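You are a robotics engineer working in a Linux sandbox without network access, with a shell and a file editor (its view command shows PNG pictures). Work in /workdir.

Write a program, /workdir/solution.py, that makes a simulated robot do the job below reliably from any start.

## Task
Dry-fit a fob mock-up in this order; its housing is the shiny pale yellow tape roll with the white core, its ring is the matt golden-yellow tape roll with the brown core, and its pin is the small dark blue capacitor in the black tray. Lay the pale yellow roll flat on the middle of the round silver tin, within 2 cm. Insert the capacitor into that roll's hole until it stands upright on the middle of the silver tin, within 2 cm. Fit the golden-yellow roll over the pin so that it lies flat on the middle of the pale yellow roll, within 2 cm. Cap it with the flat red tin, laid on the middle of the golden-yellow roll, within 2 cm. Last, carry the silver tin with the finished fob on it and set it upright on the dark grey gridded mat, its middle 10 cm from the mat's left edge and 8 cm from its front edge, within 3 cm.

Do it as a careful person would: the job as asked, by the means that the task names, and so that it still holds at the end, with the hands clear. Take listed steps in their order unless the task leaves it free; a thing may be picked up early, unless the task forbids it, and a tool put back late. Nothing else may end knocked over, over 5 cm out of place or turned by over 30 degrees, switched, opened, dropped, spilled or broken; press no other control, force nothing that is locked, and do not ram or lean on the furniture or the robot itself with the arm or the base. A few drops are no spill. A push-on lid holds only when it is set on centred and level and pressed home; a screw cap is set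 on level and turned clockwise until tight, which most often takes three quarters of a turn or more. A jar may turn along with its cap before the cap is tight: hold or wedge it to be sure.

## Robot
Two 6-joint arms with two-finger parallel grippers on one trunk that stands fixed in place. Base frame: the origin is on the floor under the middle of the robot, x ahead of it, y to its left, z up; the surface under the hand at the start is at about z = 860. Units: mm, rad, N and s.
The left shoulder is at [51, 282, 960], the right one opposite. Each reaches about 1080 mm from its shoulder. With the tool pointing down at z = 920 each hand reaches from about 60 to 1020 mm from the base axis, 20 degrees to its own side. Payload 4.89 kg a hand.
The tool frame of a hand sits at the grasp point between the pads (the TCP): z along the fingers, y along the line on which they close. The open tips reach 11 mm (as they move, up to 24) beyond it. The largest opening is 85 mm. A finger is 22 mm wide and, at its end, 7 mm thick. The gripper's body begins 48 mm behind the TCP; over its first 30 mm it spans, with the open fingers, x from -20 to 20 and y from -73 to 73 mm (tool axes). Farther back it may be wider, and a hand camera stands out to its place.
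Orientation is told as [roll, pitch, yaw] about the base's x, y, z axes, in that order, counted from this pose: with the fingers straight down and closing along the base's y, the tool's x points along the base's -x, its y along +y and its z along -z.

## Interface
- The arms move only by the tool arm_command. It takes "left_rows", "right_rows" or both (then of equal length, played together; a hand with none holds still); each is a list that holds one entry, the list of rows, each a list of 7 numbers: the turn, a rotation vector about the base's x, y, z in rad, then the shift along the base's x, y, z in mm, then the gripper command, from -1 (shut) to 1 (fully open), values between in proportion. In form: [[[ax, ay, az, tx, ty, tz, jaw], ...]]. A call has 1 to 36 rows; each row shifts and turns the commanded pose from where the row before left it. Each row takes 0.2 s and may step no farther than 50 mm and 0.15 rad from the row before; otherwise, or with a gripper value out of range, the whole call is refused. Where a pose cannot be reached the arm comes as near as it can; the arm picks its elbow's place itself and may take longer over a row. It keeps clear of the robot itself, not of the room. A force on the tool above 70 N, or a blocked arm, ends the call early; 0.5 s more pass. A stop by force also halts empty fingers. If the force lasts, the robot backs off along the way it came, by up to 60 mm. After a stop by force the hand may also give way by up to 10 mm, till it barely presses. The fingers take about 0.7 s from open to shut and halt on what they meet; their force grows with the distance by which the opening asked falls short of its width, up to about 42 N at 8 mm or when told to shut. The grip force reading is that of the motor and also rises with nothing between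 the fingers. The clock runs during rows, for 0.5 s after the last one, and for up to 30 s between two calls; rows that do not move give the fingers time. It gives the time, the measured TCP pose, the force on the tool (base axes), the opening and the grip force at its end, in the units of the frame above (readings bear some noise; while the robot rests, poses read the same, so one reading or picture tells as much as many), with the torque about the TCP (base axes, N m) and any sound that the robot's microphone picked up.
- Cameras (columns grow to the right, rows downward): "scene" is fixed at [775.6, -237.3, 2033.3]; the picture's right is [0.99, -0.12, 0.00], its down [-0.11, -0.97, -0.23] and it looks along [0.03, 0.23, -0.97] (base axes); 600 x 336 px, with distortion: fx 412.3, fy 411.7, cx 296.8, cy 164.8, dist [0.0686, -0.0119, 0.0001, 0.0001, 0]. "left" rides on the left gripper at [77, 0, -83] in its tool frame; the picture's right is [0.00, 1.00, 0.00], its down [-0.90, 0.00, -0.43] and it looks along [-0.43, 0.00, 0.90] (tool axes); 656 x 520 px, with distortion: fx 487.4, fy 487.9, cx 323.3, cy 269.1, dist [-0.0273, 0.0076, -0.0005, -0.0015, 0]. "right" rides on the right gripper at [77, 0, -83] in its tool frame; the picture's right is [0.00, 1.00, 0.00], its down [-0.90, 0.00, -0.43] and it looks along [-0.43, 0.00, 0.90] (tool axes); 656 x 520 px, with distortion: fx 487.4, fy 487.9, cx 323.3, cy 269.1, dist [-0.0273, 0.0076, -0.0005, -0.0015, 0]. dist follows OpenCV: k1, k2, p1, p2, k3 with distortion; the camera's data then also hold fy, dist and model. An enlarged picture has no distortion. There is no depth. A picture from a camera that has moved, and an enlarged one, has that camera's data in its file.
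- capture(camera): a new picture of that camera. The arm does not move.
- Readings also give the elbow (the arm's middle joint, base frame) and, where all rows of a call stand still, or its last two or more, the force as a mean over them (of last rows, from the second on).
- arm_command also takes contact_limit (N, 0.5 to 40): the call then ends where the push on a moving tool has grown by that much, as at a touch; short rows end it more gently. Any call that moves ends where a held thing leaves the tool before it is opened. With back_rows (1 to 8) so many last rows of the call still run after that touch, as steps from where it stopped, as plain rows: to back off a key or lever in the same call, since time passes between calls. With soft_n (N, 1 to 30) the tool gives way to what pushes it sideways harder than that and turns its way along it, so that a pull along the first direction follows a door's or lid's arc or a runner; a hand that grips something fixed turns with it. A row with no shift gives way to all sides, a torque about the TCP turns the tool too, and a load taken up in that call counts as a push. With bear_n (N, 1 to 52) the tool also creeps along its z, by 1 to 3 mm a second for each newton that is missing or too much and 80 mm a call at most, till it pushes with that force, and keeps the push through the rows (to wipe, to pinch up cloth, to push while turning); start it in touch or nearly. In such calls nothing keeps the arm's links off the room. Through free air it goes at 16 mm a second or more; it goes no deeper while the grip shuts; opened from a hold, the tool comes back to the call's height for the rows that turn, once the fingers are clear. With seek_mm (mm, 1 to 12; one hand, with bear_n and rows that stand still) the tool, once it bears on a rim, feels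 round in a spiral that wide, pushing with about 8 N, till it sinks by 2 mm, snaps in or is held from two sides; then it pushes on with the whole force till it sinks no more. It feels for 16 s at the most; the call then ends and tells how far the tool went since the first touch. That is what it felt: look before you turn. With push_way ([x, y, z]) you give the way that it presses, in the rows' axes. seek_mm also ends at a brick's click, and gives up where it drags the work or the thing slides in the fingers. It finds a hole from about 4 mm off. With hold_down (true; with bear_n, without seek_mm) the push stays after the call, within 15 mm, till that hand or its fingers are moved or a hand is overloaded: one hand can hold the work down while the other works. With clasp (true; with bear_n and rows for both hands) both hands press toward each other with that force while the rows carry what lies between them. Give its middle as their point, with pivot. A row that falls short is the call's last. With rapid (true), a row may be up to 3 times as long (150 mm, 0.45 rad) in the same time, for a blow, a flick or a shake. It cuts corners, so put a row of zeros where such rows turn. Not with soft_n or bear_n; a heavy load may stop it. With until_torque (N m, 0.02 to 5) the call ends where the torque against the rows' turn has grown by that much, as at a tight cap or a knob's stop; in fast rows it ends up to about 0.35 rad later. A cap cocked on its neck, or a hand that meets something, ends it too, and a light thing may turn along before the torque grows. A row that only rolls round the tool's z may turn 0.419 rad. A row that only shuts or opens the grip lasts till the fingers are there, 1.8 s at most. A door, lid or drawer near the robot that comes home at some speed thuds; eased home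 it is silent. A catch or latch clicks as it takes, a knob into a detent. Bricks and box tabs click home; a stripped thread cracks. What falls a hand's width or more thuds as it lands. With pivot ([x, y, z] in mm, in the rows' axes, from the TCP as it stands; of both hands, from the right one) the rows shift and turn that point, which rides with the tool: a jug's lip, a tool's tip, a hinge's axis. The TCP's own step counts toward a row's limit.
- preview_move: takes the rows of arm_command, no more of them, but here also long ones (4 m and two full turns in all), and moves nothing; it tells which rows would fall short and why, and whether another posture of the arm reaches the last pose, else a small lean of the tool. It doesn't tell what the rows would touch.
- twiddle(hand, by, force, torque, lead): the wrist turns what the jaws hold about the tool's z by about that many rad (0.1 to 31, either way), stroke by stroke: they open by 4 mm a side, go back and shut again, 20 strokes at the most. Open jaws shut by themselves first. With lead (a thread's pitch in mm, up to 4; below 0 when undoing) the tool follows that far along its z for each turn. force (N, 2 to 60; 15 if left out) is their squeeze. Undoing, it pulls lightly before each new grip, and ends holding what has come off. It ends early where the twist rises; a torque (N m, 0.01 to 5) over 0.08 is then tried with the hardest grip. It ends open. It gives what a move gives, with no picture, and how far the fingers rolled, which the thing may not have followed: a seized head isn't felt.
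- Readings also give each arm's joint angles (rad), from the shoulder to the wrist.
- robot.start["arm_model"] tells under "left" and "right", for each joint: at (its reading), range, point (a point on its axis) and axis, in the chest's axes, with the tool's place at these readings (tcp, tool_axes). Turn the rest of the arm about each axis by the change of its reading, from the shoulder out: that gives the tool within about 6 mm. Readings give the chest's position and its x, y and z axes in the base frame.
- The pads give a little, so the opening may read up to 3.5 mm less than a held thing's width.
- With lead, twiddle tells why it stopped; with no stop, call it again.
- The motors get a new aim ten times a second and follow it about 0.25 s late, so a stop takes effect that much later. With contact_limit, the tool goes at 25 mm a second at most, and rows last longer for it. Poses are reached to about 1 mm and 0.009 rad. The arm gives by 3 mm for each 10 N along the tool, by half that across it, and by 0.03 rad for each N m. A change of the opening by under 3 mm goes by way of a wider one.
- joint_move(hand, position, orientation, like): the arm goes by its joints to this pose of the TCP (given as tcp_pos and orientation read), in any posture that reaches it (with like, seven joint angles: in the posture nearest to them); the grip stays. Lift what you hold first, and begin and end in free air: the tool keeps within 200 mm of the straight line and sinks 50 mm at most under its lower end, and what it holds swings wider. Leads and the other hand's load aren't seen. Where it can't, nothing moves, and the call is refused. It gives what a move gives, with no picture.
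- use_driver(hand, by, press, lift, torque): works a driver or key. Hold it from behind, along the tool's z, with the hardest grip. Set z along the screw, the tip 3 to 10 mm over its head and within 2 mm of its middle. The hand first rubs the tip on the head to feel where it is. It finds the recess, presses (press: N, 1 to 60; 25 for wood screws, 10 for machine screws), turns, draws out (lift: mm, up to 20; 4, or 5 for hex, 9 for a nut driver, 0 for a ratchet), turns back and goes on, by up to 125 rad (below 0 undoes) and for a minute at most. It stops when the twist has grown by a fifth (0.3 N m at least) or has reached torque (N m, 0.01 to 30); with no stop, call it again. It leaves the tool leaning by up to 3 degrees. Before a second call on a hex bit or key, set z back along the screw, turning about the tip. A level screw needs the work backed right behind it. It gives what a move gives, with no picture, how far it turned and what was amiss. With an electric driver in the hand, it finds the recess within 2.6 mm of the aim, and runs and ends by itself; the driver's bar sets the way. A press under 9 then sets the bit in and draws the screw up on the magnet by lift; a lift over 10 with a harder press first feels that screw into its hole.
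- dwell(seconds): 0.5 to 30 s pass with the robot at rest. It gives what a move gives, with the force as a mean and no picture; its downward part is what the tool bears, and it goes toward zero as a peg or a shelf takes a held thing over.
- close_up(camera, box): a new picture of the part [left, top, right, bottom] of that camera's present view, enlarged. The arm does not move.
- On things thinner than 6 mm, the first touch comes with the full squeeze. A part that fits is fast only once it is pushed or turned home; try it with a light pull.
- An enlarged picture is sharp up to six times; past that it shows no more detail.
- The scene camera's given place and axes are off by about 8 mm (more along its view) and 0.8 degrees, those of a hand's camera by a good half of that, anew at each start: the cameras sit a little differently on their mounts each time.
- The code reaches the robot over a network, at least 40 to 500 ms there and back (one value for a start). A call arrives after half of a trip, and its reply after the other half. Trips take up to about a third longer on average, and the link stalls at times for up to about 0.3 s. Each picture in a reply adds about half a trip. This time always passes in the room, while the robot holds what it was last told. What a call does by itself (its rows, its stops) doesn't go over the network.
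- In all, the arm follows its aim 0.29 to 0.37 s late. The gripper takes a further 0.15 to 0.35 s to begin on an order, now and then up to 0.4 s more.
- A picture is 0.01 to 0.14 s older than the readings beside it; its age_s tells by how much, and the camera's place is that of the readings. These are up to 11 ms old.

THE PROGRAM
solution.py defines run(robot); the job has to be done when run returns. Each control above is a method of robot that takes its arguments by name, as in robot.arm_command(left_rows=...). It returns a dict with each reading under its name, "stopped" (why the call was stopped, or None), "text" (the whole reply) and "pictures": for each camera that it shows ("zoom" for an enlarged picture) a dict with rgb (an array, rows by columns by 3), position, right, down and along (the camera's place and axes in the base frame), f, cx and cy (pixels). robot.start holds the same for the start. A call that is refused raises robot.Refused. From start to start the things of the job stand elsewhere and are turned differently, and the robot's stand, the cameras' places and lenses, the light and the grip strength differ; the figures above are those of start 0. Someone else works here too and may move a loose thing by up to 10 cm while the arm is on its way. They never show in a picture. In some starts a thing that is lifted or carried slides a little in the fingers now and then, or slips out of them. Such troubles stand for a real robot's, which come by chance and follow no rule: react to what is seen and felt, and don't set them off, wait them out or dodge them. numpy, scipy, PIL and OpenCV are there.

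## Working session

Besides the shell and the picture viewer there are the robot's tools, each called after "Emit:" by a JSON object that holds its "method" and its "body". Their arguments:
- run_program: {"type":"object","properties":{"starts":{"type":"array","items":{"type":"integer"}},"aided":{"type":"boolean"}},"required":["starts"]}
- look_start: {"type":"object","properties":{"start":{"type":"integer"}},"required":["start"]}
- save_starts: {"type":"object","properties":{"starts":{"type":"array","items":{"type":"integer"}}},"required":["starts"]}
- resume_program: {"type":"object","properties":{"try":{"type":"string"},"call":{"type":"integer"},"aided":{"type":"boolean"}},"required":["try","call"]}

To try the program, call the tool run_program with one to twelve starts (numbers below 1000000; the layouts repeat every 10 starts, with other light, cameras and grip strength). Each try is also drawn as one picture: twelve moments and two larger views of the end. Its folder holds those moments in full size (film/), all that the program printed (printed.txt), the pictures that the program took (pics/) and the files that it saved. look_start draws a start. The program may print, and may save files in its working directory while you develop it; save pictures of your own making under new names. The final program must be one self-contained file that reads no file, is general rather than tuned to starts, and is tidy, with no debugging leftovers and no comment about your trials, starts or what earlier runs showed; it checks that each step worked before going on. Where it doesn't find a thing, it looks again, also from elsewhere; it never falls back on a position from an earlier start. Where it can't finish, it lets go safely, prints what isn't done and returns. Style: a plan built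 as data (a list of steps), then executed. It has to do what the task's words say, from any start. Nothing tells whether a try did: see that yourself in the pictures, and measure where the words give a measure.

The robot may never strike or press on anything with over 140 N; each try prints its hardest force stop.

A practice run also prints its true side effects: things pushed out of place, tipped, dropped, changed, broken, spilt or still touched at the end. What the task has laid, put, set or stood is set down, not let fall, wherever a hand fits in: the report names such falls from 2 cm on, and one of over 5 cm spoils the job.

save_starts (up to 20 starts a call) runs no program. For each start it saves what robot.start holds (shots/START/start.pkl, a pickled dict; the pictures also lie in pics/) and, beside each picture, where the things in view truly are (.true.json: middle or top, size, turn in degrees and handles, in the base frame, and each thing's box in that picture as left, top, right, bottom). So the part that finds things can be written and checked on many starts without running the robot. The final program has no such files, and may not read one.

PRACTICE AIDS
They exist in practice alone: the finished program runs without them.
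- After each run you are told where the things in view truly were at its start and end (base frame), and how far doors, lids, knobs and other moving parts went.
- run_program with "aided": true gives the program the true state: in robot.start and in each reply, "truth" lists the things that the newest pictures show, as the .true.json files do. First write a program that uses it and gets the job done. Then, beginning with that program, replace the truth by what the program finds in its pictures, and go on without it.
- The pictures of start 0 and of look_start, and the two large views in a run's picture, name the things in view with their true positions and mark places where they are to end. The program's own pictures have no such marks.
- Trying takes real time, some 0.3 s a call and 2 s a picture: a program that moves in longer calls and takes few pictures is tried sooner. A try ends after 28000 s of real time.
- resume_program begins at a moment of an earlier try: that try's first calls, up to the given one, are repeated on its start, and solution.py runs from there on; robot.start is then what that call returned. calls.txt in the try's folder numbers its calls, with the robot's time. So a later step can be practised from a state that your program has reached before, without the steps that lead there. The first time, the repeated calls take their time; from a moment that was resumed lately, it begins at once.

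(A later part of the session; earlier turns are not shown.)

View /tmp/m.png

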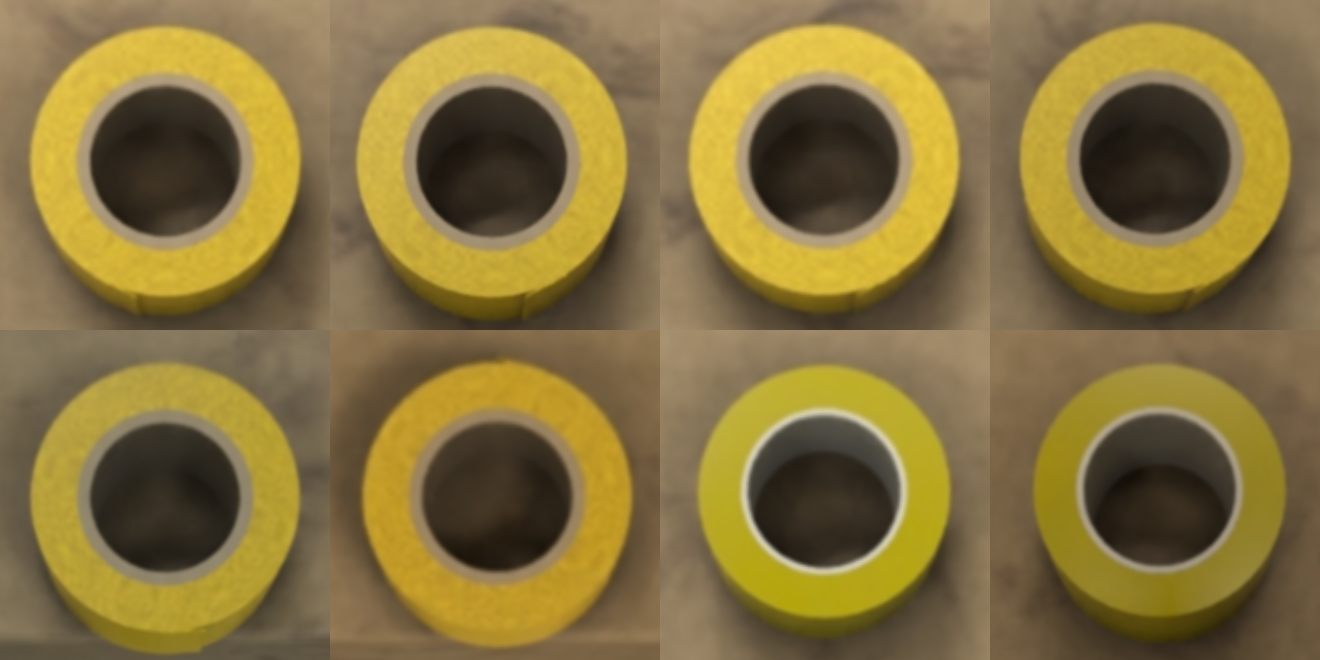

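```bash
cd /workdir && wc -l src/*.py && cat src/a_view.py src/b_find.py
```

```text
  265 src/a_view.py
  237 src/b_find.py
  215 src/c_bench.py
  236 src/d_arm.py
  381 src/e_job.py
 1334 total
"""Dry-fit the fob mock-up on the silver tin, then carry the tin to the gridded mat.

Each hand camera is first calibrated on the marks of the bench top. The five round things are
then located by fitting their edges, and the steps of PLAN are done in order. Every step is
checked in a new picture; after a mishap the robot looks around and takes up the first step
that does not hold. Lengths are in mm; a tool pose is (x, y, z, roll, pitch, yaw).
"""
import itertools
from typing import Callable, NamedTuple

import cv2
import numpy as np
from scipy.optimize import least_squares
from scipy.spatial.transform import Rotation

BENCH = 860.0
UP = np.array([0.0, 0.0, 1.0])
FULL_OPENING = 85.0


class Trouble(Exception):
    """Something did not go as intended."""


class Lost(Exception):
    """A thing is nowhere to be seen."""


class Shape(NamedTuple):
    """A round thing: the radius and height of its body, and the radii of its top and its core."""
    words: str
    radius: float
    height: float
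    disc: float
    core: float = 0.0


SHAPES = {
    "silver": Shape("silver tin", 29.9, 23.0, 27.7),
    "pale": Shape("pale yellow roll", 29.0, 20.0, 29.0, 19.4),
    "pin": Shape("capacitor", 7.6, 25.0, 6.25),
    "gold": Shape("golden-yellow roll", 31.0, 19.0, 31.0, 20.3),
    "red": Shape("red tin", 24.0, 9.8, 22.9),
}


class Pose(NamedTuple):
    """Where a round thing is: its middle and its axis."""
    middle: np.ndarray
    axis: np.ndarray = UP

    @property
    def tilt(self):
        return np.degrees(np.arccos(np.clip(self.axis[2], -1, 1)))

    def carried(self, tool, new_tool):
        """The pose after the hand that holds the thing has gone from one tool pose to another."""
        turn = tool_axes(new_tool) @ tool_axes(tool).T
        return Pose(new_tool[:3] + turn @ (self.middle - tool[:3]), turn @ self.axis)


# ---------------------------------------------------------------------------- geometry

def unit(v):
    return v / np.maximum(np.linalg.norm(v, axis=-1, keepdims=True), 1e-9)


def ramp(x, zero, one):
    return np.clip((x - zero) / (one - zero), 0, 1)


def apart(a, b):
    """The level distance between two points."""
    return np.linalg.norm(a[..., :2] - b[..., :2], axis=-1)


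def heading(yaw):
    return np.array([np.cos(yaw), np.sin(yaw), 0.0])


def shifted(tool, shift):
    return tool + np.r_[shift, 0, 0, 0]


def tool_axes(tool):
    """The tool's x, y and z axes as columns."""
    return Rotation.from_euler("xyz", tool[..., 3:]).as_matrix() * [-1, 1, -1]


def tip_reach(width):
    """How far the finger tips stand beyond the TCP at this opening."""
    return np.interp(width, [0, 15, 30, 48, 60, 72, 85], [24.1, 24.2, 23.5, 21.3, 18.9, 15.6, 10.9])


def skin(name, pose, pitch):
    """Points all over the outside of a thing."""
    _, radius, height, _, core = SHAPES[name]
    across = unit(np.cross(pose.axis, [0.6, 0.7, 0.4]))
    angle = np.arange(0, 2 * np.pi, pitch / radius)[:, None]
    ring = np.cos(angle) * across + np.sin(angle) * np.cross(pose.axis, across)
    rings = [(r, h) for r in np.arange(radius, max(core - 3, 0), -pitch) for h in (-height / 2, height / 2)]
    rings += [(radius, h) for h in np.arange(-height / 2, height / 2, pitch)]
    return np.concatenate([pose.middle + ring * r + pose.axis * h for r, h in rings])


# ---------------------------------------------------------------------------- cameras

def chroma(rgb):
    """Log brightness, and log red and log blue against green."""
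    log = np.log(rgb + 6.0)
    return np.stack([log[..., 1], log[..., 0] - log[..., 1], log[..., 2] - log[..., 1]], -1)


def sample(image, pixels):
    """The image's values at these rows of pixels; NaN outside it."""
    return cv2.remap(image, pixels.astype(np.float32), None, cv2.INTER_LINEAR, borderValue=(np.nan,) * 4)


def peak_offset(before, peak, after):
    return np.clip(0.5 * (after - before) / np.maximum(2 * peak - before - after, 1e-9), -1, 1)


class View:
    """An undistorted picture of a hand camera, with the camera's place."""

    def __init__(self, picture, tool, width, mount, bench):
        self.lens = np.array([[picture["f"], 0, picture["cx"]],
                              [0, picture.get("fy", picture["f"]), picture["cy"]], [0, 0, 1]])
        rgb = np.asarray(picture["rgb"], np.float32)
        maps = cv2.initUndistortRectifyMap(self.lens, np.array(picture.get("dist", [0] * 5), float),
                                           None, self.lens, rgb.shape[1::-1], cv2.CV_32FC1)
        rgb = cv2.remap(rgb, *maps, cv2.INTER_CUBIC, borderMode=cv2.BORDER_REPLICATE)
        self.rgb = cv2.GaussianBlur(rgb.clip(0, 255), (0, 0), 0.9)
        self.told_place = np.array(picture["position"], float)
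        self.told_turn = Rotation.from_matrix(np.array([picture[k] for k in ("right", "down", "along")]).T)
        self.tool, self.width = tool, width
        self.prepare(mount, bench)

    def remount(self, mount):
        """Apply the mount's error: a shift and a turn in the camera's own axes."""
        self.place = self.told_place + self.told_turn.apply(mount[:3])
        self.axes = (self.told_turn * Rotation.from_rotvec(mount[3:])).as_matrix()

    def prepare(self, mount, bench):
        """Apply a calibration: the mount's error and the bench's colour, against which colours are told."""
        self.remount(mount)
        self.colour = (chroma(self.rgb) - bench).astype(np.float32)
        self.blank_out(self.fingers())

    def fingers(self):
        """The corners of each finger's pad and knuckle."""
        tip, half = tip_reach(self.width), self.width / 2
        pad = [(0, 1), (8, 1), (17, -15), (28, -45), (0, -38)]
        knuckle = [(2, -38), (28, -45), (45, -70), (-4, -60)]
        parts = [[(x, side * (half + y), tip + z) for x in (-12, 12) for y, z in part]
                 for side in (1, -1) for part in (pad, knuckle)]
        return [self.tool[:3] + part @ tool_axes(self.tool).T for part in parts]

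    def blank_out(self, bodies):
        """Ignore just those pixels that these bodies (each a set of points) cover."""
        self.hidden, self.likes = np.zeros(self.rgb.shape[:2], np.uint8), {}
        for points in bodies:
            cv2.fillConvexPoly(self.hidden, cv2.convexHull(self.project(points).round().astype(np.int32)), 1)

    def project(self, points):
        p = (points - self.place) @ (self.axes @ self.lens.T)
        return p[..., :2] / np.maximum(p[..., 2:], 1.0)

    def shows(self, point, margin=0.0):
        """Whether the point is in the picture, with this much (mm) around it."""
        pixel, edge = self.project(point), margin / self.pixel_size(point)
        return (pixel > edge).all() and (pixel + edge < self.rgb.shape[1::-1]).all()

    def pixel_size(self, point):
        return np.linalg.norm(point - self.place) / self.lens[0, 0]

    def at_height(self, pixels, z):
        """The points at height z that these pixels show."""
        rays = np.insert(pixels, 2, 1, axis=-1) @ np.linalg.inv(self.lens).T @ self.axes.T
        return self.place + rays * (z - self.place[2]) / np.minimum(rays[..., 2:], -1e-3)

    def flatten(self, image, z, corner, shape, pitch):
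        """The image as it would lie on the level plane at z: rows along x, columns along y."""
        plane = np.column_stack([[0, pitch, 0], [pitch, 0, 0], [*corner, z] - self.place])
        return cv2.warpPerspective(image, self.lens @ self.axes.T @ plane, shape[::-1],
                                   flags=cv2.INTER_LINEAR | cv2.WARP_INVERSE_MAP)

    def likeness(self, name):
        """How much each pixel looks like the thing's top, and like its wall; NaN where blanked out."""
        if name not in self.likes:
            light, red, blue = cv2.split(self.colour)
            if name in ("pale", "gold"):
                hue = (red + 0.07 * light) * (1 if name == "gold" else -1)
                top = wall = ramp(blue, -0.1, -0.3) * ramp(abs(red), 0.3, 0.2) * ramp(hue, -0.04, 0.01).clip(0.2)
            elif name == "red":
                top = wall = ramp(red, 0.12, 0.3) * ramp(blue, 0.05, 0.18)
            else:
                top = wall = ramp(blue - red, 0.1, 0.25) * ramp(blue - red, 0.9, 0.7) * ramp(light, -0.45, -0.1)
            if name == "pin":
                wall = ramp(blue, 0.36, 0.56) * ramp(light, -0.2, -0.6)
            self.likes[name] = np.dstack([top, wall])
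            self.likes[name][self.hidden > 0] = np.nan
        return self.likes[name]

    def bare(self):
        """Where the bare bench top shows."""
        light, red, blue = cv2.split(cv2.blur(self.colour, (3, 3)))
        return (np.hypot(red, blue) < 0.13) & (light > -0.7) & (self.hidden == 0)


def bench_colour(views):
    """The commonest warm colour of these views."""
    colours = np.concatenate([chroma(cv2.blur(v.rgb, (7, 7))[::6, ::6]).reshape(-1, 3) for v in views])
    warmth = colours[:, 1] - colours[:, 2]
    mode = np.median(colours[warmth >= np.median(warmth)], 0)
    for reach in (0.2, 0.1, 0.06):
        mode = np.median(colours[np.hypot(*(colours - mode)[:, 1:].T) < reach], 0)
    return mode


def match_marks(views, search):
    """Pixels of two views that show the same scuff on the bench: (view, pixels, view, pixels)."""
    corner, shape, half = (400.0, -750.0), (600, 1500), 20
    flats, pairs, far = [], [], half + search
    for view in views:
        bare = cv2.morphologyEx(view.bare().astype(np.float32), cv2.MORPH_CLOSE, np.ones((5, 5)))
        seen = np.float32(view.flatten(cv2.erode(bare, np.ones((13, 13))), BENCH, corner, shape, 1.0) > 0.99)
        grey = view.flatten(np.log(view.rgb.mean(2) + 6), BENCH, corner, shape, 1.0) * seen
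        fine, coarse = (cv2.GaussianBlur(grey, (0, 0), s) / (cv2.GaussianBlur(seen, (0, 0), s) + 1e-6)
                        for s in (0.8, 4.0))
        flats.append((view, (fine - coarse).clip(-0.08, 0.08) * seen, cv2.blur(seen, (2 * half + 1,) * 2)))
    for (view_a, a, seen_a), (view_b, b, seen_b) in itertools.combinations(flats, 2):
        found = []
        for r, c in np.argwhere(np.minimum(seen_a, seen_b)[far:-far:20, far:-far:20] > 0.97) * 20 + far:
            score = cv2.matchTemplate(b[r - far:r + far + 1, c - far:c + far + 1],
                                      a[r - half:r + half + 1, c - half:c + half + 1], cv2.TM_CCOEFF_NORMED)
            u, v = np.unravel_index(score.argmax(), score.shape)
            if score[u, v] > 0.55 and min(u, v) > 0 and max(u, v) < 2 * search:
                du, dv = peak_offset(*score[u - 1:u + 2, v]), peak_offset(*score[u, v - 1:v + 2])
                found.append([[r, c, 0], [r + u + du - search, c + v + dv - search, 0]])
        if found:
            points = np.array(found) + [*corner, BENCH]
            pairs.append((view_a, view_a.project(points[:, 0]), view_b, view_b.project(points[:, 1])))
    return pairs


def find_mount(views):
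    """How the camera sits on its mount, from overlapping views of the bench; None if unsure."""
    mount, spread = np.zeros(6), np.array([5, 5, 9, 0.01, 0.01, 0.01])

    def misfit(trial):
        for view in views:
            view.remount(trial)
        return np.concatenate([(a.at_height(in_a, BENCH) - b.at_height(in_b, BENCH))[:, :2]
                               for a, in_a, b, in_b in pairs])

    for search, scales in ((42, (8.0, 2.0)), (6, (0.5,))):
        pairs = match_marks(views, search)
        if not pairs:
            return None
        for scale in scales:
            mount = least_squares(lambda m: np.r_[misfit(m).ravel(), 0.3 * scale * m / spread], mount,
                                  x_scale=spread, loss="cauchy", f_scale=scale).x
        agree = np.linalg.norm(misfit(mount), axis=1) < 1.0
    return mount if agree.sum() >= 40 and agree.mean() > 0.6 else None


# ---------------------------------------------------------------------------- finding the round things

class Fit(NamedTuple):
    """A pose, with the shares of its edges and of its colours that the pictures bear out."""
    pose: Pose
    edges: float = 0.0
    colours: float = 0.0

    @property
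    def merit(self):
        return 2 * self.edges + self.colours

    @property
    def good(self):
        return self.edges > 0.55 and self.colours > 0.35 and self.merit > 2.0


def facing_axes(view, middles, axes):
    """For each pose, as rows: the radius toward the camera, the radius across, the axis toward it."""
    eye = view.place - middles
    axes = axes * np.where((eye * axes).sum(-1, keepdims=True) < 0, -1, 1)
    across = unit(np.cross(axes, eye + 1e-3))
    return np.stack([np.cross(across, axes), across, axes], -2)


def polar(spots):
    """Points in facing_axes, from (radius, angle from the camera's side, height over the middle)."""
    radius, angle, height = np.reshape(spots, (-1, 3)).T
    return np.stack([radius * np.cos(angle), radius * np.sin(angle), height], -1)


def resemblance(view, name, middles, axes, unseen_weight=1.0):
    """For each pose, up to 1 where it covers the thing's colours and has none of them around it."""
    _, radius, height, disc, core = SHAPES[name]
    gap, top = min(2.5, radius / 5), height / 2
    low = top if name == "silver" else -top - gap  # the tin's wall only mirrors the bench
    circle = np.linspace(-np.pi, np.pi, 16, endpoint=False) + 0.2
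    groups = [[(r, a, top) for r in (max(core + gap, radius / 2), disc - gap) for a in circle],
              [(radius, a, h) for h in (gap - top, 0, top - gap) for a in np.linspace(-1, 1, 5)],
              [(radius + gap, a, low if abs(a) < 1.5 else top + gap / 2) for a in circle]
              + [(radius + gap, a, h) for a in (-1.5, 1.5) for h in (low / 2, top / 2)],
              [(core - gap if core else disc + 0.6 * gap, a, top) for a in circle]]
    pixels = view.project(middles[:, None] + polar(sum(groups, [])) @ facing_axes(view, middles, axes))
    face, wall, around, border = np.split(sample(view.likeness(name), pixels),
                                          np.cumsum([len(g) for g in groups[:-1]]), axis=1)

    def mean(values, unseen):
        return np.average(np.nan_to_num(values, nan=unseen), 1, np.where(np.isnan(values), unseen_weight, 1))

    facing = (unit(view.place - middles) * axes).sum(-1)
    on_face, on_wall = mean(face[..., 0], 0.5), mean(wall[..., 1], 0.3 if name == "pin" else 0.5)
    face_area = np.abs(facing) * np.pi * radius ** 2
    wall_area = np.sqrt(1.0001 - facing ** 2) * 2 * radius * height * (name != "silver")
    if core:
        on_face -= mean(border[..., 0], 0.15)
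    if name == "pin":  # its bottom is black; its top is white from above, and else mirrors the bench
        on_face += 0.3 * (mean(border[..., 1], 0.5) - 1) - mean(border[..., 0], 0.15)
        black = mean(ramp(sample(view.colour, pixels[:, :len(groups[0])])[..., 0], -0.9, -1.4), 0.5)
        white = (axes[:, 2] > 0.7) & (facing > 0.45)
        on_face = np.where(white, on_face, on_wall * np.where(facing < 0, black, 1 - black))
        face_area *= np.where(white, 4, 1)
    inside = (on_face * face_area + on_wall * wall_area) / (face_area + wall_area)
    return inside - mean(around[..., 1], 0.2)


def rough_poses(views, name, source, patch):
    """Likely poses for a patch of the thing's colour in the source view, by a narrowing random search."""
    _, radius, height, _, _ = SHAPES[name]
    random, count, kept = np.random.default_rng(0), 1800, 12
    axes = unit(random.normal(size=(count, 3)))
    axes[:count if name == "silver" else count // 3] = UP
    loose = name != "silver"
    along = random.choice([0, height / 2], (count, 1)) * axes
    z = (BENCH + np.abs(axes[:, 2]) * height / 2 + np.hypot(*axes[:, :2].T) * radius
         + random.choice([0, 0, 3, 10, 21, 42, 62], count) * loose)
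    pixels = patch[random.integers(len(patch), size=(count, 5))].mean(1)
    middles = source.at_height(pixels, z[:, None] + along[:, 2:]) - along

    def scores():
        return sum(resemblance(view, name, middles, axes) for view in views)

    best = scores().reshape(kept, -1).argmax(1) + np.arange(0, count, count // kept)
    for step in (0.3, 0.3, 0.2, 0.2, 0.12, 0.08, 0.05):
        jitter = random.normal(size=(3, 30, kept, 3)) * step
        jitter[:, 0] = 0
        shifts = jitter[0] * radius / 2 + jitter[1, ..., :1] * 20 * unit(middles[best] - source.place)
        middles = (middles[best] + shifts * [1, 1, loose]).reshape(-1, 3)
        axes = unit(axes[best] + jitter[2] * (axes[best, 2:] < 1)).reshape(-1, 3)
        score = scores()
        best = score.reshape(-1, kept).argmax(0) * kept + np.arange(kept)
    return [Pose(middles[i], axes[i]) for i in (max(group, key=score.item) for group in best.reshape(3, -1))]


def outlines(view, name, pose):
    """The thing's visible edges, each with its colour on the left, and whether top or wall colour ends there."""
    _, radius, height, disc, core = SHAPES[name]
    toward, _, axis = facing_axes(view, *pose)
    eye, top = view.place - pose.middle, height / 2
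    side = np.arccos(min(0.98, radius / max(eye @ toward, 1)))

    def arc(r, start, end, h):
        return np.linspace([r, start, h], [r, end, h], 2 * max(2, round(abs(end - start) * 8)) + 1)[1::2]

    if name == "silver":
        return [(arc(r, 0, 2 * np.pi, top), (0.3, 0)) for r in (radius, disc)]
    if name == "pin" and axis @ pose.axis > 0 and eye @ axis > top + 0.1 * np.linalg.norm(eye):
        edges = [(arc(disc, 0, 2 * np.pi, top), (1, 0))]
    elif name == "pin":
        edges = [(arc(radius, side, 2 * np.pi - side, top), (0, 1))]
    else:
        edges = [(arc(disc, side, 2 * np.pi - side, top), (0, 1)), (arc(disc, -side, side, top), (0, -0.25))]
    if core and eye @ axis > top + 0.25 * np.linalg.norm(eye):
        edges.append((arc(core, 2 * np.pi, 0, top), (1, 0)))
    if side > 0.4:
        edges.append((arc(radius, -side, side, -top), (0, 1)))
        line = np.linspace([radius, side, -0.8 * top], [radius, side, 0.8 * top], 2 + round(4 * height / radius))
        edges += [(line, (0, 1)), (line * [1, -1, -1], (0, 1))]
    return edges


class Edges:
    """The strongest steps in colour that a view shows across a pose's edges, within reach (mm) of them."""

    def __init__(self, view, name, pose, reach):
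        edges, axes = outlines(view, name, pose), facing_axes(view, *pose)
        arms = [polar(edge) @ axes for edge, _ in edges]
        ends = np.concatenate([np.tile(end, (len(edge), 1)) for edge, end in edges])
        curves = [view.project(pose.middle + arm) for arm in arms]
        here = np.concatenate(curves)
        normals = unit(np.concatenate([np.gradient(c, axis=0) for c in curves])[:, ::-1] * [-1, 1])
        reach = int(np.clip(reach / view.pixel_size(pose.middle), 2, 40))
        steps = np.arange(-reach - 4, reach + 5)
        lines = here[:, None] + normals[:, None] * steps[:, None]
        rgb, like = sample(view.rgb, lines), sample(view.likeness(name), lines)
        seen = np.isfinite(like[:, reach + 1:reach + 8]).all((1, 2))
        slope = np.nan_to_num(np.linalg.norm(rgb[:, 4:-2] - rgb[:, 2:-4], axis=-1))
        leaving = (np.nan_to_num(like[:, :-6] - like[:, 6:]).clip(0, 1) * ends[:, None]).sum(-1)
        peaks = slope[:, 1:-1] >= np.maximum(slope[:, :-2], slope[:, 2:]).clip(4)
        merit = (np.sqrt(slope) * (0.3 + leaving))[:, 1:-1] * peaks * np.exp(-0.5 * (steps[4:-4] / reach) ** 2)
        rows, best = np.arange(len(here)), merit.argmax(1) + 1
        shift = steps[best + 3] + peak_offset(*(slope[rows, best + k] for k in (-1, 0, 1)))
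        self.view, self.count, self.clear = view, len(here), merit.any(1)[seen]
        self.arms, self.pixels = np.concatenate(arms)[seen], (here + normals * shift[:, None])[seen]
        self.normals = normals[seen] / max(1.0, 0.3 / view.pixel_size(pose.middle))

    def misfit(self, middle, turn):
        return ((self.view.project(middle + self.arms @ turn.T) - self.pixels) * self.normals).sum(1)


def fit_pose(views, name, pose, freedom=5):
    """Fit the thing's edges from this pose on. Freedom: 2 only sideways, 3 also in height, 5 also in tilt."""
    radius = SHAPES[name].radius
    widest = min(4.0, radius / 3)
    freedom = 2 if name == "silver" else freedom

    def misfit(trial):
        turn = Rotation.from_rotvec(trial[3:] @ tilts / radius).as_matrix()
        return [e.misfit(pose.middle + trial[:3], turn) for e in edges]

    for reach in (widest, widest * 0.6, 1.2, 0.7):
        edges, tilts = [Edges(v, name, pose, reach) for v in views], facing_axes(views[0], *pose)[:2]
        clear, change = np.concatenate([e.clear for e in edges]), np.zeros(5)
        if clear.sum() < 12:
            return Fit(pose)
        errors = np.concatenate(misfit(change))
        slopes = np.stack([np.concatenate(misfit(0.01 * d)) - errors for d in np.eye(5)[:freedom]], 1) / 0.01
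        damping = np.diag([0.001, 0.001, 0.003, 0.03, 0.03][:freedom]) * reach ** 2
        for scale in np.geomspace(3 * reach, 0.7, 8):
            weighted = slopes.T * clear / (1 + ((errors + slopes @ change[:freedom]) / scale) ** 2) ** 2
            change[:freedom] = -np.linalg.solve(weighted @ slopes + damping, weighted @ errors)
        left = misfit(change)
        pose = Pose(pose.middle + change[:3], Rotation.from_rotvec(change[3:] @ tilts / radius).apply(pose.axis))
    least_seen = 0.2 if freedom == 2 else 0.5
    shares = np.array([[(e.clear & (np.abs(errors) < 1.3)).sum() / max(len(errors), least_seen * e.count),
                        resemblance(e.view, name, pose.middle[None], pose.axis[None], 0.02)[0]]
                       for e, errors in zip(edges, left)])
    weights = [1e-6 + (share[0] * len(e.clear) / e.count) ** 2 for e, share in zip(edges, shares)]
    return Fit(pose if name == "pin" or pose.axis[2] > 0 else Pose(pose.middle, -pose.axis),
               *np.average(shares, 0, weights))


def search(views, name, allowed):
    """The best fit for the thing among the patches of its colour, at a place for which allowed is true."""
    _, radius, height, _, _ = SHAPES[name]
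    best = Fit(None)
    for view, channel in itertools.product(views, (0, 1) if name == "pin" else (0,)):
        mask = cv2.morphologyEx(np.uint8(view.likeness(name)[..., channel] > 0.55), cv2.MORPH_OPEN, np.ones((3, 3)))
        for patch in cv2.findContours(mask, cv2.RETR_LIST, cv2.CHAIN_APPROX_NONE)[0]:
            spot = view.at_height(patch[:, 0].mean(0), BENCH + height)
            size = cv2.contourArea(cv2.convexHull(patch)) * (view.pixel_size(spot) / radius) ** 2
            if cv2.contourArea(patch, True) > 0 or not 0.5 < size < 40 or not allowed(spot):
                continue
            if best.merit > 2.6 and apart(view.at_height(patch[:, 0].mean(0), best.pose.middle[2]),
                                          best.pose.middle) < 15:
                continue
            seeing = sorted((v for v in views if v.shows(spot)), key=lambda v: (v is not view, v.pixel_size(spot)))
            for pose in rough_poses(seeing[:3], name, view, patch[:, 0]):
                fit = fit_pose(seeing[:4], name, pose)
                whole = any(v.shows(fit.pose.middle, 1.2 * radius) for v in seeing[:4])
                if whole and fit.merit > best.merit and fit.pose.middle[2] > BENCH and allowed(fit.pose.middle):
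                    best = fit
    return best


def locate(view, name, pose):
    """Where the thing is, provided that it rests as in this pose, only shifted sideways; else None."""
    def rests_alike(fit):
        rise, lean = fit.pose.middle[2] - pose.middle[2], fit.pose.axis @ pose.axis
        return abs(rise) < (11 if name == "pin" else 4) and lean > np.cos(np.radians(20 if name == "pin" else 10))

    found = fit_pose([view], name, pose)
    if not (found.good and rests_alike(found)):
        found = search([view], name, lambda point: apart(point, pose.middle) < 150)
    if not (found.good and rests_alike(found)):
        same = fit_pose([view], name, pose, 2)
        return same.pose if same.edges > 0.7 and same.colours > 0.15 and apart(same.pose.middle, pose.middle) < 3 else None
    middle = view.at_height(view.project(found.pose.middle), pose.middle[2])
    return fit_pose([view], name, Pose(middle, pose.axis), 2).pose


def locate_held(view, name, pose, freedom=5):
    """The best fit for a thing between the fingers, which may have slid a little from this pose."""
    view.blank_out([])
    ahead, across, _ = tool_axes(view.tool).T
    best = Fit(pose)
    forth = unit(ahead * [1, 1, 0])
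    shifts = (0, 4 * forth, -4 * forth, 3 * across, -3 * across)
    for tilt, shift, down in itertools.product((0, 0.25, -0.25)[:freedom - 2], shifts, (0, 4, 8, -4)):
        if best.edges < 0.75 or not best.good:
            guess = Pose(pose.middle + shift - down * UP, Rotation.from_rotvec(tilt * across).apply(pose.axis))
            best = max(best, fit_pose([view], name, guess, freedom), key=lambda fit: fit.merit)
    # One view tells the distance poorly: within that error, take the thing to have slid straight down.
    ray, error = unit(best.pose.middle - view.place), 40 / SHAPES[name].radius
    farther = np.clip((pose.middle - best.pose.middle)[:2] @ ray[:2] / (ray[:2] @ ray[:2] + 0.04), -error, error)
    return best._replace(pose=Pose(best.pose.middle + farther * ray, best.pose.axis))
```

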